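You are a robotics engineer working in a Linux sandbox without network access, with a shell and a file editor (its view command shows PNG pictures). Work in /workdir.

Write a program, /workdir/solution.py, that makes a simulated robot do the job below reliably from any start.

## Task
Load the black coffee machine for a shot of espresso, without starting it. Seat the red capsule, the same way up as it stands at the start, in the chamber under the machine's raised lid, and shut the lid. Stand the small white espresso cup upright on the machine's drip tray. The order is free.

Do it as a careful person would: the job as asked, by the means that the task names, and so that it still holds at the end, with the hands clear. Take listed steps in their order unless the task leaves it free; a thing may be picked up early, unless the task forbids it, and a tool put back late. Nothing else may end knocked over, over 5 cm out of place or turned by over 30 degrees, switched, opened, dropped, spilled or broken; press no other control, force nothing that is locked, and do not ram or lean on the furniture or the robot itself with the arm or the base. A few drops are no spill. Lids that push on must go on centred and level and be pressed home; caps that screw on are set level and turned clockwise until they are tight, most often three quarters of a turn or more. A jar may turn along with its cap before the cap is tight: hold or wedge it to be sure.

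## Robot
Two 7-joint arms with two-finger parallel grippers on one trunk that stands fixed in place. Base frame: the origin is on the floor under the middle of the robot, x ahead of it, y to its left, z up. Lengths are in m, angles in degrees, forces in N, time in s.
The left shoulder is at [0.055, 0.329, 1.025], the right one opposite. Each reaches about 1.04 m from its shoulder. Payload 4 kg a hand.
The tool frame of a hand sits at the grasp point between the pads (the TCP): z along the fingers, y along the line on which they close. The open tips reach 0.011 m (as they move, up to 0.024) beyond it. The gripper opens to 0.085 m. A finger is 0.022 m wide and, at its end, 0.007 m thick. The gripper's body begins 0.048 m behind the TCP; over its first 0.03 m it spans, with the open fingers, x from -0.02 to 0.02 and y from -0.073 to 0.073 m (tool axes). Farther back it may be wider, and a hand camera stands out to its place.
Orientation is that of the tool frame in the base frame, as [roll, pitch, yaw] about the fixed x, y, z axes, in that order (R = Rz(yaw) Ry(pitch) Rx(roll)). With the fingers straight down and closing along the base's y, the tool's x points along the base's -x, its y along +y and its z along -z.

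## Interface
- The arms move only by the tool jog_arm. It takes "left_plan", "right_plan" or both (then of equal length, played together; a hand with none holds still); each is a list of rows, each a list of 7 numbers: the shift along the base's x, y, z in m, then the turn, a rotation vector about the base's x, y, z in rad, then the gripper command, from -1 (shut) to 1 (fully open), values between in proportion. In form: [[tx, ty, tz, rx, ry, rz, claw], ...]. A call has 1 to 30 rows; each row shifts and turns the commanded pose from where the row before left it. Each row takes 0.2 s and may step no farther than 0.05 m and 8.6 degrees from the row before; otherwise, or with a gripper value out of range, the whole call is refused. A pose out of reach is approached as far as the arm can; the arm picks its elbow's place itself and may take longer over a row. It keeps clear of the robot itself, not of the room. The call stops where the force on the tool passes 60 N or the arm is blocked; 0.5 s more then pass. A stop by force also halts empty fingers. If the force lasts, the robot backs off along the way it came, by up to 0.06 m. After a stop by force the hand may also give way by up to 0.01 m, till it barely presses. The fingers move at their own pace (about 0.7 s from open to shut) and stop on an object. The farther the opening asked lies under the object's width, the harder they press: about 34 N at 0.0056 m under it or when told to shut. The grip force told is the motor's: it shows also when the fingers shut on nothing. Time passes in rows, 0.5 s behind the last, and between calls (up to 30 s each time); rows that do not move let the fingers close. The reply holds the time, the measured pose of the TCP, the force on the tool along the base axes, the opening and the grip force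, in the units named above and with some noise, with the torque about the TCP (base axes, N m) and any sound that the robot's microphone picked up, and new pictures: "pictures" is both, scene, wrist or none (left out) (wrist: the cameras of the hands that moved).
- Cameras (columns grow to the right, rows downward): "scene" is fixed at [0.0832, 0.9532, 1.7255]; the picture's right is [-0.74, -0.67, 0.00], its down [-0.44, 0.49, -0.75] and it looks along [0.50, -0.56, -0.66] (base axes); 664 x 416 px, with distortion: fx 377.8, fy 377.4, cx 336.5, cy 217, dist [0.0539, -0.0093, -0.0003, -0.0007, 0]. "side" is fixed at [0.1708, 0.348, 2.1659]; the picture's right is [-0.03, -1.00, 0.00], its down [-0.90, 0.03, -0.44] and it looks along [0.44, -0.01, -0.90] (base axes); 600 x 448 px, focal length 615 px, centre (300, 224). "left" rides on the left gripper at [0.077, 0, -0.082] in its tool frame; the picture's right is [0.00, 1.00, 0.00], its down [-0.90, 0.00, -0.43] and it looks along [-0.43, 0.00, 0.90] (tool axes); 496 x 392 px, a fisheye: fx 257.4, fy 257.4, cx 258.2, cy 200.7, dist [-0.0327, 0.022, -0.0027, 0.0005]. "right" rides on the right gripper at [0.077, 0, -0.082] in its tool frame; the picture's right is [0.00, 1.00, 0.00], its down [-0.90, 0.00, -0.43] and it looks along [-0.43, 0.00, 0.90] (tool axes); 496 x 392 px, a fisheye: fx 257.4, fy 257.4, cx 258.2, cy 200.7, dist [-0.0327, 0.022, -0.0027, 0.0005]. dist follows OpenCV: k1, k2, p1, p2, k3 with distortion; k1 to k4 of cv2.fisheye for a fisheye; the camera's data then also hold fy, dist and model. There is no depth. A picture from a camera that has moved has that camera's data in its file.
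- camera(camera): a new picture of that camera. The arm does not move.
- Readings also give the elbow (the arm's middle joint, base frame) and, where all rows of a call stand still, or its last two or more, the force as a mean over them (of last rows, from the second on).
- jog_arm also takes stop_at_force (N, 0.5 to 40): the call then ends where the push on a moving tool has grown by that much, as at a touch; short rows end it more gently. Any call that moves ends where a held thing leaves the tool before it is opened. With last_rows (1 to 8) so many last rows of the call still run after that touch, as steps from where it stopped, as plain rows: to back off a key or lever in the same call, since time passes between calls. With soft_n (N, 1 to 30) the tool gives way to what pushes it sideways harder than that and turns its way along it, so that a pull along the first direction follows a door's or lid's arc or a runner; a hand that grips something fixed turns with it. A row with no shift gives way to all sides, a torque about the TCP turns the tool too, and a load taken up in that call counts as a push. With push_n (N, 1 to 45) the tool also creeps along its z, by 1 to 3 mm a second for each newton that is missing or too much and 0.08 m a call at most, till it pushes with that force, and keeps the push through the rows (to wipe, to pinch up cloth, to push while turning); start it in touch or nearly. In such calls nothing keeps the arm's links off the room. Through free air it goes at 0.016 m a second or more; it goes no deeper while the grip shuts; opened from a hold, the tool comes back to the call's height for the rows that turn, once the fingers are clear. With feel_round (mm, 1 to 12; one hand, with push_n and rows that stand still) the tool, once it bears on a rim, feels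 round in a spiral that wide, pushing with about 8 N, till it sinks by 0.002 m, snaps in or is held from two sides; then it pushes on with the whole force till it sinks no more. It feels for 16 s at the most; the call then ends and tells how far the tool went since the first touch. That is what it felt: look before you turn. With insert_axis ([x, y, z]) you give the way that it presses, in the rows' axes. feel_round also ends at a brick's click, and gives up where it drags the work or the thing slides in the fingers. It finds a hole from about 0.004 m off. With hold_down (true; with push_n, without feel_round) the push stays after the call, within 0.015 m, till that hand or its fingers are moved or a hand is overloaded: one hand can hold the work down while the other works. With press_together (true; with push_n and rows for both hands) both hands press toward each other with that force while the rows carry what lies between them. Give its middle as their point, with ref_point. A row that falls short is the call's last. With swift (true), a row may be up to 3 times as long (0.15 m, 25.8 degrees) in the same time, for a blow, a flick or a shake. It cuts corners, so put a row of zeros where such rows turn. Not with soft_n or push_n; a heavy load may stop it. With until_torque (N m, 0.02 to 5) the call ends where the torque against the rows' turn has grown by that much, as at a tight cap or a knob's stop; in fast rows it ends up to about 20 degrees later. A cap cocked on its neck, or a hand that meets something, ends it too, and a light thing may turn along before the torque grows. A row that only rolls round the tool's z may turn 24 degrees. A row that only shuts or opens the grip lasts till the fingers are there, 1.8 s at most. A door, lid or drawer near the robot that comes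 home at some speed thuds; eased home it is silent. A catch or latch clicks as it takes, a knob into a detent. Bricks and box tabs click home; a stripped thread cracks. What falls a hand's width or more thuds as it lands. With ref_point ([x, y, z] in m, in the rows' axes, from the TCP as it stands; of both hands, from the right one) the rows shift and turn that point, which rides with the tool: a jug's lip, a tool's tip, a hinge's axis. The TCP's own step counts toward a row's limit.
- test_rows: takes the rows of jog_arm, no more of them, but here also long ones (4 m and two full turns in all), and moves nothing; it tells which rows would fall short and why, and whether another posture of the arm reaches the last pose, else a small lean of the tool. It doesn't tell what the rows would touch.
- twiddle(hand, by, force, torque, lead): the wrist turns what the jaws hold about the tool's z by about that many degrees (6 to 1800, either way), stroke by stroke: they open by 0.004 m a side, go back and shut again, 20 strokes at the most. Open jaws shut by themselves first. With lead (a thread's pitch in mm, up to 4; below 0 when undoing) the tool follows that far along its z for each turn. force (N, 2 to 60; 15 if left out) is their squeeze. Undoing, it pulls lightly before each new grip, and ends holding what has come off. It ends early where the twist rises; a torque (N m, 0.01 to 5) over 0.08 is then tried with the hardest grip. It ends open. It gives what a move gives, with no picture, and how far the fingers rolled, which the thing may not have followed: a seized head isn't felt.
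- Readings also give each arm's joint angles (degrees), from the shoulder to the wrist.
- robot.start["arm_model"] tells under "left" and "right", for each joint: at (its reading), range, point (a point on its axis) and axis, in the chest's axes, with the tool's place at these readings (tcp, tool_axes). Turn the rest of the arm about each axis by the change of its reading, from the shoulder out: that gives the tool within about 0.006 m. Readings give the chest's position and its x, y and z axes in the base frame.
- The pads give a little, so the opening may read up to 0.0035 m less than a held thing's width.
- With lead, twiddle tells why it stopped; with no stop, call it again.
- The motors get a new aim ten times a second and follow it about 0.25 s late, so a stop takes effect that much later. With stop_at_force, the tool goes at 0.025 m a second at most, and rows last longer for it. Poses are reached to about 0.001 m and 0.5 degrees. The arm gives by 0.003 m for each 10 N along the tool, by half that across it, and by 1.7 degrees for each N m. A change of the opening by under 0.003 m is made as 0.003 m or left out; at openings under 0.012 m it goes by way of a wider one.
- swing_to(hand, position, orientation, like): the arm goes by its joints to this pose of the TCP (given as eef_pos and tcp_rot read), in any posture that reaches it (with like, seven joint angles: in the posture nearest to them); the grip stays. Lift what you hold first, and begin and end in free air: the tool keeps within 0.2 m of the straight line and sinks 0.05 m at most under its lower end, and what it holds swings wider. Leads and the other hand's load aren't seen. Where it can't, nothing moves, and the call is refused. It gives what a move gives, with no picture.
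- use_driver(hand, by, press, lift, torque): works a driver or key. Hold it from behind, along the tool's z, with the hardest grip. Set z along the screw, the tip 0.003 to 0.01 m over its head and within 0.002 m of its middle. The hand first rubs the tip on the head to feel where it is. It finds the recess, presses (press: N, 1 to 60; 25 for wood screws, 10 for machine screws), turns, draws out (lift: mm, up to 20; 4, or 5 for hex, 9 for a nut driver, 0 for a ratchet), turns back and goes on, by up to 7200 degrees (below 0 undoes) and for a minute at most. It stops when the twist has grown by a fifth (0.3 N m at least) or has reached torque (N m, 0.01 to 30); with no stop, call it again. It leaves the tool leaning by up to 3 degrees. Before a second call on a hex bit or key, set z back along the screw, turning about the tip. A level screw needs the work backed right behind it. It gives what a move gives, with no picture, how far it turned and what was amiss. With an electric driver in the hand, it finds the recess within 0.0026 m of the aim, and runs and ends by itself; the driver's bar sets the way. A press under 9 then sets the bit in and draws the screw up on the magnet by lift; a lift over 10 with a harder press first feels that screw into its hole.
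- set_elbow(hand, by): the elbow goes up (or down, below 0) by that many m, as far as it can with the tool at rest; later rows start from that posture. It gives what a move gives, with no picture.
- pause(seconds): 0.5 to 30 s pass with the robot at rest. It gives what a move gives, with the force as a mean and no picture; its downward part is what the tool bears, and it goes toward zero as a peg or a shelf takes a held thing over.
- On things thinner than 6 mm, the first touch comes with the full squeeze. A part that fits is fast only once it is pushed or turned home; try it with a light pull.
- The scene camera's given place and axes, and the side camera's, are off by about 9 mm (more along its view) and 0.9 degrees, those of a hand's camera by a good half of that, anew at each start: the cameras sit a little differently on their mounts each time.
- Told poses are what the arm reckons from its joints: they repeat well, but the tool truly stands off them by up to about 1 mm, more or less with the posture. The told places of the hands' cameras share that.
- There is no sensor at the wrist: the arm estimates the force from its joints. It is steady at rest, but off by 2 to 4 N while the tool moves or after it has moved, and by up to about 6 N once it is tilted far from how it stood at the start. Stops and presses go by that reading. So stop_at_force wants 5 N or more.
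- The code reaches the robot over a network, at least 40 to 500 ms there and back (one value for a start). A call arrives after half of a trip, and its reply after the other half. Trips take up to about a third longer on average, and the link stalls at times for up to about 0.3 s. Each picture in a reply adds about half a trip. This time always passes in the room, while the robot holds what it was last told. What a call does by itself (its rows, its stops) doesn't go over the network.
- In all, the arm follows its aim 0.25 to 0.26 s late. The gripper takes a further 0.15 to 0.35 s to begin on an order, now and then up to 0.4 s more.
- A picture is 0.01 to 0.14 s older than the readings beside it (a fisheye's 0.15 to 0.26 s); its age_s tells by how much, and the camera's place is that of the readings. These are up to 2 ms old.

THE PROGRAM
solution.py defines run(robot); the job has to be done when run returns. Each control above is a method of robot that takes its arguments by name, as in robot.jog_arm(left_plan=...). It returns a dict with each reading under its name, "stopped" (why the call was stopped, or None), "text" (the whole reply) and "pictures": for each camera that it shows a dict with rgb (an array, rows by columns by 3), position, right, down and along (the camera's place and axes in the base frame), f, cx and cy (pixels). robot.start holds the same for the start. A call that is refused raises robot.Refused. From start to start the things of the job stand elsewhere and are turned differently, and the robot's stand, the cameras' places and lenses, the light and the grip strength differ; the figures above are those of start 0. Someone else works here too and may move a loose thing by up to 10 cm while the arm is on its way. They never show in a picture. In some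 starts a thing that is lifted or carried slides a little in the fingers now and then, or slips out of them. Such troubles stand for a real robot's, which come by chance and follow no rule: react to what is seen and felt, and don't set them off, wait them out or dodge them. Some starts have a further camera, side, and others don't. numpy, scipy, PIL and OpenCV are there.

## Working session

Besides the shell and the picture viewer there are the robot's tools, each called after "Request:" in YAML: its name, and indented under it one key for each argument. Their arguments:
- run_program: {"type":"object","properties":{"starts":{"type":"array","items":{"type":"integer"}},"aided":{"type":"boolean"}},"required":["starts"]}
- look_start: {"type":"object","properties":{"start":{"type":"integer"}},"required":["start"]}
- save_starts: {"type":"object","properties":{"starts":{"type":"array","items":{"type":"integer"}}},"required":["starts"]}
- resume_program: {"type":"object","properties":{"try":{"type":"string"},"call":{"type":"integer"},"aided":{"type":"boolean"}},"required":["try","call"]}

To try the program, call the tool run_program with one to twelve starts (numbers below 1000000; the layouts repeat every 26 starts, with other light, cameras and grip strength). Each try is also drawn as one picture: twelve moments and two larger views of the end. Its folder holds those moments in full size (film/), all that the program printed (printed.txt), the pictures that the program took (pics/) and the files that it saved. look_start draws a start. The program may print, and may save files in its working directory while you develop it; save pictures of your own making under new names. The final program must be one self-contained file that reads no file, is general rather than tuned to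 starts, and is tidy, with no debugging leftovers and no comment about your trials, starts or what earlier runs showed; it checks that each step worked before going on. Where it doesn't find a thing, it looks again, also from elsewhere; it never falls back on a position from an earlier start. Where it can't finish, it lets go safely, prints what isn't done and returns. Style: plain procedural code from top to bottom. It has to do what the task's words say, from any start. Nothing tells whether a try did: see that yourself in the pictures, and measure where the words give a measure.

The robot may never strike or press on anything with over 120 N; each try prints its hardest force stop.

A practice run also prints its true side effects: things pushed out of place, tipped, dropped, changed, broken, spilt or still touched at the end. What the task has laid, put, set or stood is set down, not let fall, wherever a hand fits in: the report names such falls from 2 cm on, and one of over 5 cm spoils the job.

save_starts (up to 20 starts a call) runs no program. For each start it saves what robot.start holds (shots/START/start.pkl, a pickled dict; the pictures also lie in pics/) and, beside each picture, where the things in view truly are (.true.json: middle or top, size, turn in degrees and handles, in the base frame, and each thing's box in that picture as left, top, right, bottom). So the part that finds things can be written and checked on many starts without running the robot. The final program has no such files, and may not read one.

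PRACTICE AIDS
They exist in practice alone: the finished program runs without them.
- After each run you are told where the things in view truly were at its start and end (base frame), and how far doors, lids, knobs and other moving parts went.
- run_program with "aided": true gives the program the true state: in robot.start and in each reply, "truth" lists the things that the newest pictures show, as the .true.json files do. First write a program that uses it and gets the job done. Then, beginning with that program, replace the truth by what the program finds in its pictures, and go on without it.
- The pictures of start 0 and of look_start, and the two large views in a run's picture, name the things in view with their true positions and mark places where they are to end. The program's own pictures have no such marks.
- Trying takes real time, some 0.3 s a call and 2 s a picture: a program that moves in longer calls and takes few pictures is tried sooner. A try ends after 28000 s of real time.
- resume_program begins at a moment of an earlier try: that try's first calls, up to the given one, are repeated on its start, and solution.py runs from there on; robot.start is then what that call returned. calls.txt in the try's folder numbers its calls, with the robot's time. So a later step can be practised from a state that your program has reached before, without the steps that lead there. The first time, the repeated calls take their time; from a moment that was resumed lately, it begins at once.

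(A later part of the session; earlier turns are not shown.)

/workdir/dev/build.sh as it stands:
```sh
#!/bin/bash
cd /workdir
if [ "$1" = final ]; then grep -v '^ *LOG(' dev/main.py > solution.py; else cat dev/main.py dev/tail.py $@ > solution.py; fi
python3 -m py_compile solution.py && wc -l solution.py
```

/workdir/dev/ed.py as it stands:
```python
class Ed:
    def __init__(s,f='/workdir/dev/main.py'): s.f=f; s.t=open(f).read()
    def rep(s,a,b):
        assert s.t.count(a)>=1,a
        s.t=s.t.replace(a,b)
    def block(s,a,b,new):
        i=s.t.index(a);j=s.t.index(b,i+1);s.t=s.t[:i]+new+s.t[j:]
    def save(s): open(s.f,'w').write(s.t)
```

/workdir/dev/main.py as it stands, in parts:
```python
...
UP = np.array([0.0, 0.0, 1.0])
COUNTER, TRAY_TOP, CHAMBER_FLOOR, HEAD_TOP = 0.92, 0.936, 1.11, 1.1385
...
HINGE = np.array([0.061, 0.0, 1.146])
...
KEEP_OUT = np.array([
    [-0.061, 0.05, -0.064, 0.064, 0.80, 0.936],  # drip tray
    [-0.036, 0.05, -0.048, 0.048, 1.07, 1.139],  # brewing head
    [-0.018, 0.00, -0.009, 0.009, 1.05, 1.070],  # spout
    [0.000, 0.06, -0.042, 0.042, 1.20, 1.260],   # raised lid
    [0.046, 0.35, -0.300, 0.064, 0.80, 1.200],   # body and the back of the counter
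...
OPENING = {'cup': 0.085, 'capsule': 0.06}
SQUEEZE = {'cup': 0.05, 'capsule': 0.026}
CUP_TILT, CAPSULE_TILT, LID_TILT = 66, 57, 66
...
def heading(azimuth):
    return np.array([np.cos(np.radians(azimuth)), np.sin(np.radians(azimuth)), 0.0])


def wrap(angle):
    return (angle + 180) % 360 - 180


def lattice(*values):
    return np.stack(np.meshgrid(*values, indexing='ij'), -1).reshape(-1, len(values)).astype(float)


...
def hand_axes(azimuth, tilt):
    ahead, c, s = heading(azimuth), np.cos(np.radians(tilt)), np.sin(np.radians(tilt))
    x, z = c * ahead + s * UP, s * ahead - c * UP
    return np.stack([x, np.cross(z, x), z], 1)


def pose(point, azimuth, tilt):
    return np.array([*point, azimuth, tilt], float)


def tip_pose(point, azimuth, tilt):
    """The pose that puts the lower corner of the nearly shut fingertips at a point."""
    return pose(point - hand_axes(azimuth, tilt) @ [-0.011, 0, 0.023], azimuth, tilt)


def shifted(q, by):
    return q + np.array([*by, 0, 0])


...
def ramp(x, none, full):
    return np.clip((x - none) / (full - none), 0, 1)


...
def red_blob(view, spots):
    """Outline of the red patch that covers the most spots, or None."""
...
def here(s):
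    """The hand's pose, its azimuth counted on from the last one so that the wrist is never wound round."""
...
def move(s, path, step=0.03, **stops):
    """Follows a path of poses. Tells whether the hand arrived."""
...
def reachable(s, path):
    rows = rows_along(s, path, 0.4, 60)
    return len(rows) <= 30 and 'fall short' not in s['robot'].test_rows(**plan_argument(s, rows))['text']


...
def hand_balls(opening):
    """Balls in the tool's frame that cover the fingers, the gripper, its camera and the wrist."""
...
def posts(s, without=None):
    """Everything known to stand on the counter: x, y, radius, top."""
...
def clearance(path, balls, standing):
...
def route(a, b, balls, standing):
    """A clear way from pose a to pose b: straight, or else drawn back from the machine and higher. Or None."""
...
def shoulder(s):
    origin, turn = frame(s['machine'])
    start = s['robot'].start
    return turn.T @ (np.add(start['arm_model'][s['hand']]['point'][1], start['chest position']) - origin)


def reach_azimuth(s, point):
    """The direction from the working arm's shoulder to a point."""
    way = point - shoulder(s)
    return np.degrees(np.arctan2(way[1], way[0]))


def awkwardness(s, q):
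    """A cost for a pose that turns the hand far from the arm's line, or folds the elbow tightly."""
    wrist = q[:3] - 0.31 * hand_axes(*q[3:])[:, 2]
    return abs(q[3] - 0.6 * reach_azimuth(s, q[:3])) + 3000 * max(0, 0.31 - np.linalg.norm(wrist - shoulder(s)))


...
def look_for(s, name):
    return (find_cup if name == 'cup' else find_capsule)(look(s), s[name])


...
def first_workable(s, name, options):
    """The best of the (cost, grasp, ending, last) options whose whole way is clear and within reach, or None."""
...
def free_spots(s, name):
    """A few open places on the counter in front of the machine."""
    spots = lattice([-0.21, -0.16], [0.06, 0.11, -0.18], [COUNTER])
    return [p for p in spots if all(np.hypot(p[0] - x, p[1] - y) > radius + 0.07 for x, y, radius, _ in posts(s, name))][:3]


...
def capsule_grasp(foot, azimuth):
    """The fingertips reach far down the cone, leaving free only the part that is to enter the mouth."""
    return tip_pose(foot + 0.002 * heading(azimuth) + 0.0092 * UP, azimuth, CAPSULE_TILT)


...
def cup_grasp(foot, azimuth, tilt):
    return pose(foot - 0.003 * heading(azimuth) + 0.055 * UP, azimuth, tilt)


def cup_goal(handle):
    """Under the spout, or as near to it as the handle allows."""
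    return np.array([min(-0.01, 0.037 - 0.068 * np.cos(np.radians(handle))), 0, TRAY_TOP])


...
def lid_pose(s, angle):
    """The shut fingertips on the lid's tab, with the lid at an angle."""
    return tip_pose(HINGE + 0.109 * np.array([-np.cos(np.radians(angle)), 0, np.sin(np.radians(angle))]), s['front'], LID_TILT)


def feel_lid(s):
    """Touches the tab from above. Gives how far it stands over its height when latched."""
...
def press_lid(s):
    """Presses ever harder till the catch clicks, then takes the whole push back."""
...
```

```bash
cd /workdir/dev && cp main.py main_v022.py && cat > /tmp/e2.py <<'EOF'
from ed import Ed
e=Ed()
# red in shade
e.rep("""    redness = (r - np.maximum(g, b) - np.abs(g - b)) / level
    return dict(picture, bright=bright, shade=np.log(bright + 0.04), blue=b / level, redness=redness,
""","""    redness = r - np.maximum(g, b) - np.abs(g - b)
    return dict(picture, bright=bright, shade=np.log(bright + 0.04), blue=b / level, redness=redness / level,
""")
e.rep("red=ramp(redness, 0.15, 0.25), teal","red=ramp(redness / (r + 0.06), 0.17, 0.27), teal")
e.rep('''def red_blob(view, spots):
    """Outline of the red patch that covers the most spots, or None."""
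    labels = cv2.connectedComponents((view['red'] > 0.5).astype(np.uint8))[1]
''','''def patch(view, mask, spots):
    """Outline of the patch in a mask that covers the most spots, or None."""
    labels = cv2.connectedComponents(mask.astype(np.uint8))[1]
''')
e.rep("blob = red_blob(view, spots + 0.013 * UP)","blob = patch(view, view['red'] > 0.5, spots + 0.013 * UP)")
e.rep("blob = red_blob(view, lattice(across, across, [HEAD_TOP]))","blob = patch(view, view['redness'] > 0.2, lattice(across, across, [HEAD_TOP]))")
e.rep('"""Whether the red in the chamber\'s mouth','"""Whether the bright red in the chamber\'s mouth')
# awkward holds
e.block("def awkwardness(s, q):","# ---------------------------------------------------------------- step 1",'''def awkwardness(s, q):
    """A cost for a grasp that turns the hand far from the arm's line, folds the elbow tightly or has failed before."""
    turn = abs(q[3] - 0.6 * reach_azimuth(s, q[:3]))
    wrist = np.linalg.norm(q[:3] - 0.31 * hand_axes(*q[3:])[:, 2] - shoulder(s))
    failures = sum((np.abs(q - other) < [0.04, 0.04, 0.04, 25, 10]).all() for other in s['failed'])
    return turn + 3 * max(0, turn - 50) + 3000 * max(0, 0.28 - wrist) + 200 * failures


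''')
e.block("def first_workable(s, name, options):","def free_spots",'''def first_workable(s, name, options):
    """The best of the (cost, grasp, ending, last) options whose whole way is clear and within reach, or None."""
    thing, others, empty, rated = s[name], posts(s, name), hand_balls(OPENING[name]), []
    parts = [(0.03 * UP, 0.031), (0.028 * UP + 0.045 * heading(thing['azimuth']), 0.023)] if name == 'cup' else [(0.014 * UP, 0.018)]
    for cost, grasp, ending, last in options:
        hover = shifted(grasp, 0.05 * UP - 0.02 * np.sin(np.radians(grasp[4])) * heading(grasp[3]))
        load = [[*((thing['place'] + part - grasp[:3]) @ hand_axes(*grasp[3:])), radius] for part, radius in parts]
        balls = np.vstack([hand_balls(SQUEEZE[name] + 0.006), load])
        room = clearance([grasp, hover], empty, others)
        if min(room, clearance(ending[:1], balls, others)) > 0.003:
            rated.append((cost + awkwardness(s, grasp) + 2000 * max(0, 0.02 - room), grasp, hover, balls, ending, last))
    for _, grasp, hover, balls, ending, last in sorted(rated, key=lambda option: option[0])[:40]:
        lifted = shifted(grasp, 0.04 * UP)
        way, carry = route(here(s), hover, empty, posts(s)), route(lifted, ending[0], balls, others)
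        if way and carry and reachable(s, [*way, grasp, lifted, *carry, *ending[1:]]):
            return dict(way=way, hover=hover, grasp=grasp, lifted=lifted, carry=carry + ending[1:-1], goal=ending[-1], last=last, balls=balls)
    return None


''')
e.rep("""        if job is None or not move(s, job['way']):
            return None
        s[name] = look_for(s, name)
""","""        if job is None:
            return None
        if not move(s, job['way']):
            s['failed'].append(job['grasp'])
            return None
        s[name] = look_for(s, name)
""")
e.rep("""        move(s, [job['hover']], 0.012)
        s[name] = seen or""","""        s['failed'].append(job['grasp'])
        move(s, [job['hover']], 0.012)
        s[name] = seen or""")
e.rep("""        return
    move(s, route(here(s), job['lifted']""","""        return
    s['failed'].append(job['grasp'])
    move(s, route(here(s), job['lifted']""")
e.rep("neighbours=[], cup=None","failed=[], neighbours=[], cup=None")
e.rep("""        ending = [shifted(goal, way) for way in ([-0.13, 0.04, -0.165], [-0.12, 0.04, 0.02], [-0.05, 0, 0.023], [0, 0, 0])]
        direct = [(0, capsule_grasp(place, azimuth), ending, True) for azimuth in range(-90, 91, 10)]
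""","""        for cost, x, y in ((0, -0.13, 0.04), (100, min(place[0], -0.13), place[1])):  # Where it is raised to the chamber's height.
            ending = [shifted(goal, way) for way in ([x, y, -0.165], [x + 0.01, y, 0.02], [-0.05, 0, 0.023], [0, 0, 0])]
            direct += [(cost, capsule_grasp(place, azimuth), ending, True) for azimuth in range(-90, 91, 10)]
""")
e.block("    direct, staged = [], []\n    for twist","def stand_cup",'''    options = []
    for twist in (-45, -35, -20, -10, 10, 20, 35, 45, 150, 160, 170, 180, -170, -160, -150):
        azimuth = wrap(handle - twist)
        entry = float(np.clip(np.sign(twist) * 48 - twist, -12, 12)) if abs(twist) < 90 else 0.0
        goal = cup_grasp(cup_goal(entry + twist), entry, CUP_TILT)
        if abs(azimuth) < 100:
            options.append((60 * (abs(twist) < 30), cup_grasp(foot, azimuth, CUP_TILT), [shifted(goal, [-0.11, 0, 0.015]), goal], True))
        for spot in free_spots(s, 'cup') if abs(twist) < 90 and abs(azimuth) < 130 else []:
            goal = cup_grasp(spot, np.sign(twist) * 40 - twist, 25)
            options.append((130, cup_grasp(foot, azimuth, 25), [shifted(goal, 0.04 * UP), shifted(goal, 0.01 * UP), goal], False))
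    return first_workable(s, 'cup', options)


''')
# lid
e.rep("CUP_TILT, CAPSULE_TILT, LID_TILT = 66, 57, 66","CUP_TILT, CAPSULE_TILT = 66, 57")
e.rep('''    """The shut fingertips on the lid's tab, with the lid at an angle."""
    return tip_pose(HINGE + 0.109 * np.array([-np.cos(np.radians(angle)), 0, np.sin(np.radians(angle))]), s['front'], LID_TILT)
''','''    """The shut fingertips on the lid's tab, with the lid at an angle. High up, the hand lies flatter to stay under the cupboard."""
    tab = HINGE + 0.109 * np.array([-np.cos(np.radians(angle)), 0, np.sin(np.radians(angle))])
    return tip_pose(tab, s['front'], np.interp(angle, [10, 60], [48, 66]))
''')
e.rep("s['front'], LID_TILT) for x","s['front'], 66) for x")
e.block("    height = feel_lid(s)\n    for _ in range(3):","# ---------------------------------------------------------------- the job",'''    height = resting = feel_lid(s)
    for _ in range(3):
        if height > 0.012 or (s['click'] and height < max(0.002, resting - 0.003)):
            break
        clicked, s['click'] = s['click'], False
        press_lid(s)
        s['click'] |= clicked
        height = feel_lid(s)
    move(s, [shifted(here(s), 0.03 * UP), pose([-0.15, 0, 1.21], s['front'], 48)], 0.015)
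    return height < (max(0.0035, resting - 0.003) if s['click'] else 0.002)


''')
e.save()
EOF
PYTHONPATH=. python3 /tmp/e2.py && bash build.sh && python3 - <<'EOF'
import sys; sys.path.insert(0,'/workdir/dev')
import main,numpy as np
K=main.KEEP_OUT.copy()
for fr in (-3,0,21):
  s=dict(front=fr)
  main.KEEP_OUT=K[[6]]
  print(fr,[round(main.clearance([main.lid_pose(s,a)],main.hand_balls(0),[])*1000) for a in range(75,-1,-5)])
EOF
grep -n "^[0-9]* " ../runs/022_start111/calls.txt | sed -n 44,56p
```

```text
1025 solution.py
-3 [32, 41, 50, 58, 62, 66, 68, 70, 72, 72, 72, 72, 72, 71, 76, 80]
0 [32, 41, 50, 59, 62, 66, 68, 70, 72, 72, 72, 72, 72, 71, 76, 80]
21 [28, 37, 46, 54, 58, 62, 65, 67, 69, 70, 70, 70, 70, 70, 74, 79]
44:44 77.8 s camera
45:45 80.2 s jog_arm
46:46 84.7 s jog_arm
47:47 86.9 s jog_arm
48:48 92.7 s jog_arm
49:49 94.2 s jog_arm
50:50 95.0 s jog_arm
51:51 97.7 s jog_arm
52:52 99.0 s jog_arm
53:53 100.4 s jog_arm
54:54 101.8 s jog_arm
55:55 103.2 s jog_arm
56:56 104.5 s jog_arm
```

Request:
run_program:
  starts: [108,109,111,114,141,143,144,148]

```text
start 108: the program ran to its end; ended at 116 s after 63 calls; force stops 0; side effects: none; picture: runs/023_start108/film.png
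truly, at the start (base frame, m): coffee capsule middle [0.568, 0.402, 0.933], turned -13.0 degrees; capsule chamber top [0.821, 0.33, 1.11], turned 0.0 degrees; capsule lid middle [0.857, 0.33, 1.195], turned to 62.0 degrees (shut 0.0, open 80.0); espresso cup middle [0.603, 0.156, 0.949], turned -28.0 degrees; coffee machine drip tray top [0.812, 0.33, 0.936], turned 0.0 degrees; hob two zone key middle [0.624, -0.325, 0.926], slid to -0.0 (shut 0.0, open 0.002); hob three zone key middle [0.624, -0.365, 0.926], slid to -0.0 (shut 0.0, open 0.002); hob one zone key middle [0.624, -0.285, 0.926], slid to -0.0 (shut 0.0, open 0.002); hob four zone key middle [0.624, -0.405, 0.926], slid to -0.0 (shut 0.0, open 0.002); hob plus key middle [0.624, -0.225, 0.926], slid to -0.0 (shut 0.0, open 0.002); coffee capsule middle [0.645, 0.27, 0.933], turned 0.0 degrees; hob minus key middle [0.624, -0.185, 0.926], slid to -0.0 (shut 0.0, open 0.002); oven temperature dial middle [0.564, -0.425, 0.82], turned to 0.0 degrees (shut 0.0, open 260.0); hob power key middle [0.624, -0.145, 0.926], slid to -0.0 (shut 0.0, open 0.002); oven mode dial middle [0.564, -0.085, 0.82], turned to 0.0 degrees (shut 0.0, open 270.0)
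truly, at the end (base frame, m): coffee capsule middle [0.82, 0.332, 1.123], turned -3.0 degrees; capsule chamber top [0.821, 0.33, 1.11], turned 0.0 degrees; capsule lid middle [0.827, 0.33, 1.147], turned to -0.0 degrees (shut 0.0, open 80.0); espresso cup middle [0.82, 0.317, 0.965], turned -45.0 degrees; coffee machine drip tray top [0.812, 0.33, 0.936], turned 0.0 degrees; hob two zone key middle [0.624, -0.325, 0.926], slid to -0.0 (shut 0.0, open 0.002); hob three zone key middle [0.624, -0.365, 0.926], slid to -0.0 (shut 0.0, open 0.002); hob one zone key middle [0.624, -0.285, 0.926], slid to -0.0 (shut 0.0, open 0.002); hob four zone key middle [0.624, -0.405, 0.926], slid to -0.0 (shut 0.0, open 0.002); coffee capsule middle [0.645, 0.27, 0.933], turned 0.0 degrees; hob plus key middle [0.624, -0.225, 0.926], slid to -0.0 (shut 0.0, open 0.002); hob minus key middle [0.624, -0.185, 0.926], slid to -0.0 (shut 0.0, open 0.002); oven temperature dial middle [0.564, -0.425, 0.82], turned to 0.0 degrees (shut 0.0, open 260.0); hob power key middle [0.624, -0.145, 0.926], slid to -0.0 (shut 0.0, open 0.002); used capsule pot middle [0.8, 0.195, 0.995], turned 0.0 degrees; microwave power dial middle [0.76, 0.576, 1.114], turned to 180.0 degrees (shut 0.0, open 180.0)
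truly, parts that move: capsule lid turns from 0 (shut) to 80 (open) degrees: 62 at the start, -0 to 62 on the way, -0 at the end; hob two zone key slides from 0 (shut) to 2 (open) mm: -0 at the start, -0 to -0 on the way, -0 at the end; hob three zone key slides from 0 (shut) to 2 (open) mm: -0 at the start, -0 to -0 on the way, -0 at the end; hob one zone key slides from 0 (shut) to 2 (open) mm: -0 at the start, -0 to -0 on the way, -0 at the end; hob four zone key slides from 0 (shut) to 2 (open) mm: -0 at the start, -0 to -0 on the way, -0 at the end; hob plus key slides from 0 (shut) to 2 (open) mm: -0 at the start, -0 to -0 on the way, -0 at the end; hob minus key slides from 0 (shut) to 2 (open) mm: -0 at the start, -0 to -0 on the way, -0 at the end; oven temperature dial turns from 0 (shut) to 260 (open) degrees: 0 at the start, 0 to 0 on the way, 0 at the end
Done: cup on the tray, capsule seated, lid shut.

start 109: the program ran to its end; ended at 180 s after 83 calls; force stops 0; side effects: none; picture: runs/023_start109/film.png
truly, at the start (base frame, m): coffee capsule middle [0.704, -0.105, 0.933], turned -105.0 degrees; capsule chamber top [0.849, -0.312, 1.11], turned -45.0 degrees; capsule lid middle [0.874, -0.337, 1.195], turned to 62.0 degrees (shut 0.0, open 80.0); espresso cup middle [0.549, -0.331, 0.949], turned 21.0 degrees; coffee machine drip tray top [0.843, -0.305, 0.936], turned -45.0 degrees; hob power key middle [0.374, -0.508, 0.926], slid to -0.0 (shut 0.0, open 0.002); hob minus key middle [0.346, -0.537, 0.926], slid to -0.0 (shut 0.0, open 0.002); hob plus key middle [0.317, -0.565, 0.926], slid to -0.0 (shut 0.0, open 0.002); oven mode dial middle [0.374, -0.423, 0.82], turned to 0.0 degrees (shut 0.0, open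 270.0); hob one zone key middle [0.275, -0.607, 0.926], slid to -0.0 (shut 0.0, open 0.002); coffee capsule middle [0.682, -0.23, 0.933], turned -45.0 degrees; hob two zone key middle [0.247, -0.636, 0.926], slid to -0.0 (shut 0.0, open 0.002); used capsule pot middle [0.739, -0.392, 0.995], turned -45.0 degrees; hob three zone key middle [0.218, -0.664, 0.926], slid to -0.0 (shut 0.0, open 0.002); hob four zone key middle [0.19, -0.692, 0.926], slid to -0.0 (shut 0.0, open 0.002)
truly, at the end (base frame, m): coffee capsule middle [0.849, -0.313, 1.123], turned -124.0 degrees; capsule chamber top [0.849, -0.312, 1.11], turned -45.0 degrees; capsule lid middle [0.853, -0.316, 1.147], turned to -0.0 degrees (shut 0.0, open 80.0); espresso cup middle [0.858, -0.301, 0.965], turned 5.0 degrees; coffee machine drip tray top [0.843, -0.305, 0.936], turned -45.0 degrees; coffee capsule middle [0.682, -0.23, 0.933], turned -45.0 degrees; used capsule pot middle [0.739, -0.392, 0.995], turned -45.0 degrees; microwave power dial middle [0.981, -0.095, 1.114], turned to 180.0 degrees (shut 0.0, open 180.0)
truly, parts that move: capsule lid turns from 0 (shut) to 80 (open) degrees: 62 at the start, -0 to 62 on the way, -0 at the end; hob power key slides from 0 (shut) to 2 (open) mm: -0 at the start, -0 to -0 on the way, -0 at the end; hob minus key slides from 0 (shut) to 2 (open) mm: -0 at the start, -0 to -0 on the way, -0 at the end; hob plus key slides from 0 (shut) to 2 (open) mm: -0 at the start, -0 to -0 on the way, -0 at the end; oven mode dial turns from 0 (shut) to 270 (open) degrees: 0 at the start, 0 to 0 on the way, 0 at the end; hob one zone key slides from 0 (shut) to 2 (open) mm: -0 at the start, -0 to -0 on the way, -0 at the end; hob two zone key slides from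 0 (shut) to 2 (open) mm: -0 at the start, -0 to -0 on the way, -0 at the end; hob three zone key slides from 0 (shut) to 2 (open) mm: -0 at the start, -0 to -0 on the way, -0 at the end
Done: cup on the tray, capsule seated, lid shut.

start 111: the program ran to its end; ended at 133 s after 74 calls; force stops 0; side effects: none; picture: runs/023_start111/film.png
truly, at the start (base frame, m): coffee capsule middle [0.587, 0.555, 0.933], turned -133.0 degrees; capsule chamber top [0.821, 0.43, 1.11], turned 0.0 degrees; capsule lid middle [0.857, 0.43, 1.195], turned to 62.0 degrees (shut 0.0, open 80.0); espresso cup middle [0.646, 0.287, 0.949], turned 1.0 degrees; coffee machine drip tray top [0.812, 0.43, 0.936], turned 0.0 degrees; hob four zone key middle [0.624, -0.305, 0.926], slid to -0.0 (shut 0.0, open 0.002); hob three zone key middle [0.624, -0.265, 0.926], slid to -0.0 (shut 0.0, open 0.002); hob two zone key middle [0.624, -0.225, 0.926], slid to -0.0 (shut 0.0, open 0.002); hob one zone key middle [0.624, -0.185, 0.926], slid to -0.0 (shut 0.0, open 0.002); oven temperature dial middle [0.564, -0.325, 0.82], turned to 0.0 degrees (shut 0.0, open 260.0); hob plus key middle [0.624, -0.125, 0.926], slid to -0.0 (shut 0.0, open 0.002); hob minus key middle [0.624, -0.085, 0.926], slid to -0.0 (shut 0.0, open 0.002); tap spout middle [0.279, 1.067, 1.192], turned to 0.0 degrees (shut 0.0, open 60.0); hob power key middle [0.624, -0.045, 0.926], slid to -0.0 (shut 0.0, open 0.002)
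truly, at the end (base frame, m): coffee capsule middle [0.82, 0.43, 1.123], turned -138.0 degrees; capsule chamber top [0.821, 0.43, 1.11], turned 0.0 degrees; capsule lid middle [0.827, 0.43, 1.147], turned to -0.0 degrees (shut 0.0, open 80.0); espresso cup middle [0.819, 0.443, 0.965], turned 47.0 degrees; coffee machine drip tray top [0.812, 0.43, 0.936], turned 0.0 degrees; hob four zone key middle [0.624, -0.305, 0.926], slid to -0.0 (shut 0.0, open 0.002); hob three zone key middle [0.624, -0.265, 0.926], slid to -0.0 (shut 0.0, open 0.002); coffee capsule middle [0.645, 0.37, 0.933], turned 0.0 degrees; hob two zone key middle [0.624, -0.225, 0.926], slid to -0.0 (shut 0.0, open 0.002); hob one zone key middle [0.624, -0.185, 0.926], slid to -0.0 (shut 0.0, open 0.002); oven temperature dial middle [0.564, -0.325, 0.82], turned to 0.0 degrees (shut 0.0, open 260.0); hob plus key middle [0.624, -0.125, 0.926], slid to -0.0 (shut 0.0, open 0.002); hob minus key middle [0.624, -0.085, 0.926], slid to -0.0 (shut 0.0, open 0.002); used capsule pot middle [0.8, 0.295, 0.995], turned 0.0 degrees; hob power key middle [0.624, -0.045, 0.926], slid to -0.0 (shut 0.0, open 0.002); microwave power dial middle [0.76, 0.676, 1.114], turned to 180.0 degrees (shut 0.0, open 180.0)
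truly, parts that move: capsule lid turns from 0 (shut) to 80 (open) degrees: 62 at the start, -0 to 62 on the way, -0 at the end; hob four zone key slides from 0 (shut) to 2 (open) mm: -0 at the start, -0 to -0 on the way, -0 at the end; hob three zone key slides from 0 (shut) to 2 (open) mm: -0 at the start, -0 to -0 on the way, -0 at the end; hob two zone key slides from 0 (shut) to 2 (open) mm: -0 at the start, -0 to -0 on the way, -0 at the end; hob one zone key slides from 0 (shut) to 2 (open) mm: -0 at the start, -0 to -0 on the way, -0 at the end; oven temperature dial turns from 0 (shut) to 260 (open) degrees: 0 at the start, 0 to 0 on the way, 0 at the end; hob plus key slides from 0 (shut) to 2 (open) mm: -0 at the start, -0 to -0 on the way, -0 at the end; hob minus key slides from 0 (shut) to 2 (open) mm: -0 at the start, -0 to -0 on the way, -0 at the end
The cup is not in the hand; looking for it again.
Done: cup on the tray, capsule seated, lid shut.

start 114: the program ran to its end; ended at 133 s after 64 calls; force stops 0; side effects: none; picture: runs/023_start114/film.png
truly, at the start (base frame, m): coffee capsule middle [0.595, 0.429, 0.933], turned 99.0 degrees; capsule chamber top [0.821, 0.28, 1.11], turned 0.0 degrees; capsule lid middle [0.857, 0.28, 1.195], turned to 62.0 degrees (shut 0.0, open 80.0); espresso cup middle [0.68, 0.325, 0.949], turned 168.0 degrees; coffee machine drip tray top [0.812, 0.28, 0.936], turned 0.0 degrees; tap spout middle [0.279, 0.917, 1.192], turned to 0.0 degrees (shut 0.0, open 60.0); hob one zone key middle [0.624, -0.335, 0.926], slid to -0.0 (shut 0.0, open 0.002); hob two zone key middle [0.624, -0.375, 0.926], slid to -0.0 (shut 0.0, open 0.002); hob plus key middle [0.624, -0.275, 0.926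], slid to -0.0 (shut 0.0, open 0.002); hob three zone key middle [0.624, -0.415, 0.926], slid to -0.0 (shut 0.0, open 0.002); hob minus key middle [0.624, -0.235, 0.926], slid to -0.0 (shut 0.0, open 0.002); hob four zone key middle [0.624, -0.455, 0.926], slid to -0.0 (shut 0.0, open 0.002); hob power key middle [0.624, -0.195, 0.926], slid to -0.0 (shut 0.0, open 0.002); hot tap middle [0.216, 0.995, 0.993], turned to 0.0 degrees (shut 0.0, open 85.0); oven temperature dial middle [0.564, -0.475, 0.82], turned to 0.0 degrees (shut 0.0, open 260.0); cold tap middle [0.343, 0.995, 0.993], turned to 0.0 degrees (shut 0.0, open 85.0)
truly, at the end (base frame, m): coffee capsule middle [0.818, 0.28, 1.123], turned 88.0 degrees; capsule chamber top [0.821, 0.28, 1.11], turned 0.0 degrees; capsule lid middle [0.827, 0.28, 1.147], turned to -0.0 degrees (shut 0.0, open 80.0); espresso cup middle [0.788, 0.282, 0.965], turned 174.0 degrees; coffee machine drip tray top [0.812, 0.28, 0.936], turned 0.0 degrees; hob one zone key middle [0.624, -0.335, 0.926], slid to -0.0 (shut 0.0, open 0.002); hob two zone key middle [0.624, -0.375, 0.926], slid to -0.0 (shut 0.0, open 0.002); hob plus key middle [0.624, -0.275, 0.926], slid to -0.0 (shut 0.0, open 0.002); hob three zone key middle [0.624, -0.415, 0.926], slid to -0.0 (shut 0.0, open 0.002); coffee capsule middle [0.645, 0.22, 0.933], turned 0.0 degrees; hob minus key middle [0.624, -0.235, 0.926], slid to -0.0 (shut 0.0, open 0.002); hob four zone key middle [0.624, -0.455, 0.926], slid to -0.0 (shut 0.0, open 0.002); hob power key middle [0.624, -0.195, 0.926], slid to -0.0 (shut 0.0, open 0.002); oven temperature dial middle [0.564, -0.475, 0.82], turned to 0.0 degrees (shut 0.0, open 260.0); used capsule pot middle [0.8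, 0.145, 0.995], turned 0.0 degrees; oven mode dial middle [0.564, -0.135, 0.82], turned to 0.0 degrees (shut 0.0, open 270.0)
truly, parts that move: capsule lid turns from 0 (shut) to 80 (open) degrees: 62 at the start, -0 to 62 on the way, -0 at the end; tap spout turns from 0 (shut) to 60 (open) degrees: 0 at the start, 0 to 0 on the way, 0 at the end; hob one zone key slides from 0 (shut) to 2 (open) mm: -0 at the start, -0 to -0 on the way, -0 at the end; hob two zone key slides from 0 (shut) to 2 (open) mm: -0 at the start, -0 to -0 on the way, -0 at the end; hob plus key slides from 0 (shut) to 2 (open) mm: -0 at the start, -0 to -0 on the way, -0 at the end; hob three zone key slides from 0 (shut) to 2 (open) mm: -0 at the start, -0 to -0 on the way, -0 at the end; hob minus key slides from 0 (shut) to 2 (open) mm: -0 at the start, -0 to -0 on the way, -0 at the end; hob four zone key slides from 0 (shut) to 2 (open) mm: -0 at the start, -0 to -0 on the way, -0 at the end
Done: cup on the tray, capsule seated, lid shut.

start 141: the program ran to its end; ended at 159 s after 76 calls; force stops 0; side effects: none; picture: runs/023_start141/film.png
truly, at the start (base frame, m): coffee capsule middle [0.784, -0.185, 0.933], turned 167.0 degrees; capsule chamber top [0.814, -0.347, 1.11], turned -45.0 degrees; capsule lid middle [0.839, -0.372, 1.195], turned to 62.0 degrees (shut 0.0, open 80.0); espresso cup middle [0.575, -0.385, 0.949], turned -61.0 degrees; coffee machine drip tray top [0.808, -0.341, 0.936], turned -45.0 degrees; hob power key middle [0.339, -0.544, 0.926], slid to -0.0 (shut 0.0, open 0.002); hob minus key middle [0.31, -0.572, 0.926], slid to -0.0 (shut 0.0, open 0.002); oven mode dial middle [0.338, -0.459, 0.82], turned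 to 0.0 degrees (shut 0.0, open 270.0); coffee capsule middle [0.647, -0.265, 0.933], turned -45.0 degrees; hob plus key middle [0.282, -0.6, 0.926], slid to -0.0 (shut 0.0, open 0.002); used capsule pot middle [0.704, -0.428, 0.995], turned -45.0 degrees; hob one zone key middle [0.24, -0.643, 0.926], slid to -0.0 (shut 0.0, open 0.002); hob two zone key middle [0.211, -0.671, 0.926], slid to -0.0 (shut 0.0, open 0.002)
truly, at the end (base frame, m): coffee capsule middle [0.811, -0.345, 1.123], turned 145.0 degrees; capsule chamber top [0.814, -0.347, 1.11], turned -45.0 degrees; capsule lid middle [0.818, -0.351, 1.147], turned to -0.0 degrees (shut 0.0, open 80.0); espresso cup middle [0.805, -0.355, 0.965], turned -90.0 degrees; coffee machine drip tray top [0.808, -0.341, 0.936], turned -45.0 degrees; coffee capsule middle [0.647, -0.265, 0.933], turned -45.0 degrees; used capsule pot middle [0.704, -0.428, 0.995], turned -45.0 degrees; microwave power dial middle [0.945, -0.13, 1.114], turned to 180.0 degrees (shut 0.0, open 180.0)
truly, parts that move: capsule lid turns from 0 (shut) to 80 (open) degrees: 62 at the start, -0 to 62 on the way, -0 at the end; hob power key slides from 0 (shut) to 2 (open) mm: -0 at the start, -0 to -0 on the way, -0 at the end; hob minus key slides from 0 (shut) to 2 (open) mm: -0 at the start, -0 to -0 on the way, -0 at the end; oven mode dial turns from 0 (shut) to 270 (open) degrees: 0 at the start, 0 to 0 on the way, 0 at the end; hob plus key slides from 0 (shut) to 2 (open) mm: -0 at the start, -0 to -0 on the way, -0 at the end; hob one zone key slides from 0 (shut) to 2 (open) mm: -0 at the start, -0 to -0 on the way, -0 at the end; hob two zone key slides from 0 (shut) to 2 (open) mm: -0 at the start, -0 to -0 on the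 way, -0 at the end; microwave power dial turns from 0 (shut) to 180 (open) degrees: 180 at the start, 180 to 180 on the way, 180 at the end
The capsule is not in the hand; looking for it again.
Done: cup on the tray, capsule seated, lid shut.

start 143: the program ran to its end; ended at 126 s after 67 calls; force stops 0; side effects: none; picture: runs/023_start143/film.png
truly, at the start (base frame, m): coffee capsule middle [0.805, -0.114, 0.933], turned -70.0 degrees; capsule chamber top [0.849, -0.312, 1.11], turned -45.0 degrees; capsule lid middle [0.874, -0.337, 1.195], turned to 62.0 degrees (shut 0.0, open 80.0); espresso cup middle [0.509, -0.35, 0.949], turned 2.0 degrees; coffee machine drip tray top [0.843, -0.305, 0.936], turned -45.0 degrees; hob power key middle [0.374, -0.508, 0.926], slid to -0.0 (shut 0.0, open 0.002); hob minus key middle [0.346, -0.537, 0.926], slid to -0.0 (shut 0.0, open 0.002); hob plus key middle [0.317, -0.565, 0.926], slid to -0.0 (shut 0.0, open 0.002); oven mode dial middle [0.374, -0.423, 0.82], turned to 0.0 degrees (shut 0.0, open 270.0); hob one zone key middle [0.275, -0.607, 0.926], slid to -0.0 (shut 0.0, open 0.002); coffee capsule middle [0.682, -0.23, 0.933], turned -45.0 degrees; hob two zone key middle [0.247, -0.636, 0.926], slid to -0.0 (shut 0.0, open 0.002); used capsule pot middle [0.739, -0.392, 0.995], turned -45.0 degrees; hob three zone key middle [0.218, -0.664, 0.926], slid to -0.0 (shut 0.0, open 0.002); hob four zone key middle [0.19, -0.692, 0.926], slid to -0.0 (shut 0.0, open 0.002)
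truly, at the end (base frame, m): coffee capsule middle [0.849, -0.312, 1.123], turned -88.0 degrees; capsule chamber top [0.849, -0.312, 1.11], turned -45.0 degrees; capsule lid middle [0.853, -0.316, 1.147], turned to -0.0 degrees (shut 0.0, open 80.0); espresso cup middle [0.857, -0.302, 0.965], turned 1.0 degrees; coffee machine drip tray top [0.843, -0.305, 0.936], turned -45.0 degrees; coffee capsule middle [0.682, -0.23, 0.933], turned -45.0 degrees; used capsule pot middle [0.739, -0.392, 0.995], turned -45.0 degrees; microwave power dial middle [0.981, -0.095, 1.114], turned to 180.0 degrees (shut 0.0, open 180.0)
truly, parts that move: capsule lid turns from 0 (shut) to 80 (open) degrees: 62 at the start, -0 to 62 on the way, -0 at the end; hob power key slides from 0 (shut) to 2 (open) mm: -0 at the start, -0 to -0 on the way, -0 at the end; hob minus key slides from 0 (shut) to 2 (open) mm: -0 at the start, -0 to -0 on the way, -0 at the end; hob plus key slides from 0 (shut) to 2 (open) mm: -0 at the start, -0 to -0 on the way, -0 at the end; oven mode dial turns from 0 (shut) to 270 (open) degrees: 0 at the start, 0 to 0 on the way, 0 at the end; hob one zone key slides from 0 (shut) to 2 (open) mm: -0 at the start, -0 to -0 on the way, -0 at the end; hob two zone key slides from 0 (shut) to 2 (open) mm: -0 at the start, -0 to -0 on the way, -0 at the end; hob three zone key slides from 0 (shut) to 2 (open) mm: -0 at the start, -0 to -0 on the way, -0 at the end
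Done: cup on the tray, capsule seated, lid shut.

start 144: the program ran to its end; ended at 347 s after 235 calls; force stops 0; side effects: none; picture: runs/023_start144/film.png
truly, at the start (base frame, m): coffee capsule middle [0.703, -0.109, 0.933], turned -145.0 degrees; capsule chamber top [0.849, -0.312, 1.11], turned -45.0 degrees; capsule lid middle [0.874, -0.337, 1.195], turned to 62.0 degrees (shut 0.0, open 80.0); espresso cup middle [0.574, -0.314, 0.949], turned -28.0 degrees; coffee machine drip tray top [0.843, -0.305, 0.936], turned -45.0 degrees; hob power key middle [0.374, -0.508, 0.926], slid to -0.0 (shut 0.0, open 0.002); hob minus key middle [0.346, -0.537, 0.926], slid to -0.0 (shut 0.0, open 0.002); hob plus key middle [0.317, -0.565, 0.926], slid to -0.0 (shut 0.0, open 0.002); oven mode dial middle [0.374, -0.423, 0.82], turned to 0.0 degrees (shut 0.0, open 270.0); hob one zone key middle [0.275, -0.607, 0.926], slid to -0.0 (shut 0.0, open 0.002); coffee capsule middle [0.682, -0.23, 0.933], turned -45.0 degrees; hob two zone key middle [0.247, -0.636, 0.926], slid to -0.0 (shut 0.0, open 0.002); used capsule pot middle [0.739, -0.392, 0.995], turned -45.0 degrees; hob three zone key middle [0.218, -0.664, 0.926], slid to -0.0 (shut 0.0, open 0.002); hob four zone key middle [0.19, -0.692, 0.926], slid to -0.0 (shut 0.0, open 0.002)
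truly, at the end (base frame, m): coffee capsule middle [0.748, -0.124, 0.936], turned -94.0 degrees; capsule chamber top [0.849, -0.312, 1.11], turned -45.0 degrees; capsule lid middle [0.874, -0.337, 1.195], turned to 62.0 degrees (shut 0.0, open 80.0); espresso cup middle [0.858, -0.302, 0.965], turned 3.0 degrees; coffee machine drip tray top [0.843, -0.305, 0.936], turned -45.0 degrees; coffee capsule middle [0.682, -0.23, 0.933], turned -45.0 degrees; used capsule pot middle [0.739, -0.392, 0.995], turned -45.0 degrees; microwave power dial middle [0.981, -0.095, 1.114], turned to 180.0 degrees (shut 0.0, open 180.0)
truly, parts that move: capsule lid turns from 0 (shut) to 80 (open) degrees: 62 at the start, 62 to 62 on the way, 62 at the end; hob power key slides from 0 (shut) to 2 (open) mm: -0 at the start, -0 to -0 on the way, -0 at the end; hob minus key slides from 0 (shut) to 2 (open) mm: -0 at the start, -0 to -0 on the way, -0 at the end; hob plus key slides from 0 (shut) to 2 (open) mm: -0 at the start, -0 to -0 on the way, -0 at the end; oven mode dial turns from 0 (shut) to 270 (open) degrees: 0 at the start, 0 to 0 on the way, 0 at the end; hob one zone key slides from 0 (shut) to 2 (open) mm: -0 at the start, -0 to -0 on the way, -0 at the end; hob two zone key slides from 0 (shut) to 2 (open) mm: -0 at the start, -0 to -0 on the way, -0 at the end; hob three zone key slides from 0 (shut) to 2 (open) mm: -0 at the start, -0 to -0 on the way, -0 at the end
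The capsule is not in the hand; looking for it again.
The capsule is not in the hand; looking for it again.
Not done: the capsule is not seated; the lid is not shut.

start 148: the program ran to its end; ended at 145 s after 65 calls; force stops 0; side effects: none; picture: runs/023_start148/film.png
truly, at the start (base frame, m): coffee capsule middle [0.833, -0.205, 0.933], turned -48.0 degrees; capsule chamber top [0.814, -0.347, 1.11], turned -45.0 degrees; capsule lid middle [0.839, -0.372, 1.195], turned to 62.0 degrees (shut 0.0, open 80.0); espresso cup middle [0.54, -0.367, 0.949], turned -178.0 degrees; coffee machine drip tray top [0.808, -0.341, 0.936], turned -45.0 degrees; hob power key middle [0.339, -0.544, 0.926], slid to -0.0 (shut 0.0, open 0.002); hob minus key middle [0.31, -0.572, 0.926], slid to -0.0 (shut 0.0, open 0.002); oven mode dial middle [0.338, -0.459, 0.82], turned to 0.0 degrees (shut 0.0, open 270.0); coffee capsule middle [0.647, -0.265, 0.933], turned -45.0 degrees; hob plus key middle [0.282, -0.6, 0.926], slid to -0.0 (shut 0.0, open 0.002); used capsule pot middle [0.704, -0.428, 0.995], turned -45.0 degrees; hob one zone key middle [0.24, -0.643, 0.926], slid to -0.0 (shut 0.0, open 0.002); hob two zone key middle [0.211, -0.671, 0.926], slid to -0.0 (shut 0.0, open 0.002)
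truly, at the end (base frame, m): coffee capsule middle [0.815, -0.349, 1.123], turned -53.0 degrees; capsule chamber top [0.814, -0.347, 1.11], turned -45.0 degrees; capsule lid middle [0.818, -0.351, 1.147], turned to -0.0 degrees (shut 0.0, open 80.0); espresso cup middle [0.785, -0.334, 0.965], turned 167.0 degrees; coffee machine drip tray top [0.807, -0.341, 0.936], turned -45.0 degrees; coffee capsule middle [0.647, -0.265, 0.933], turned -45.0 degrees; used capsule pot middle [0.704, -0.428, 0.995], turned -45.0 degrees; microwave power dial middle [0.945, -0.13, 1.114], turned to 180.0 degrees (shut 0.0, open 180.0)
truly, parts that move: capsule lid turns from 0 (shut) to 80 (open) degrees: 62 at the start, -0 to 62 on the way, -0 at the end; hob power key slides from 0 (shut) to 2 (open) mm: -0 at the start, -0 to -0 on the way, -0 at the end; hob minus key slides from 0 (shut) to 2 (open) mm: -0 at the start, -0 to -0 on the way, -0 at the end; oven mode dial turns from 0 (shut) to 270 (open) degrees: 0 at the start, 0 to 0 on the way, 0 at the end; hob plus key slides from 0 (shut) to 2 (open) mm: -0 at the start, -0 to -0 on the way, -0 at the end; hob one zone key slides from 0 (shut) to 2 (open) mm: -0 at the start, -0 to -0 on the way, -0 at the end; hob two zone key slides from 0 (shut) to 2 (open) mm: -0 at the start, -0 to -0 on the way, -0 at the end; microwave power dial turns from 0 (shut) to 180 (open) degrees: 180 at the start, 180 to 180 on the way, 180 at the end
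Done: cup on the tray, capsule seated, lid shut.
```

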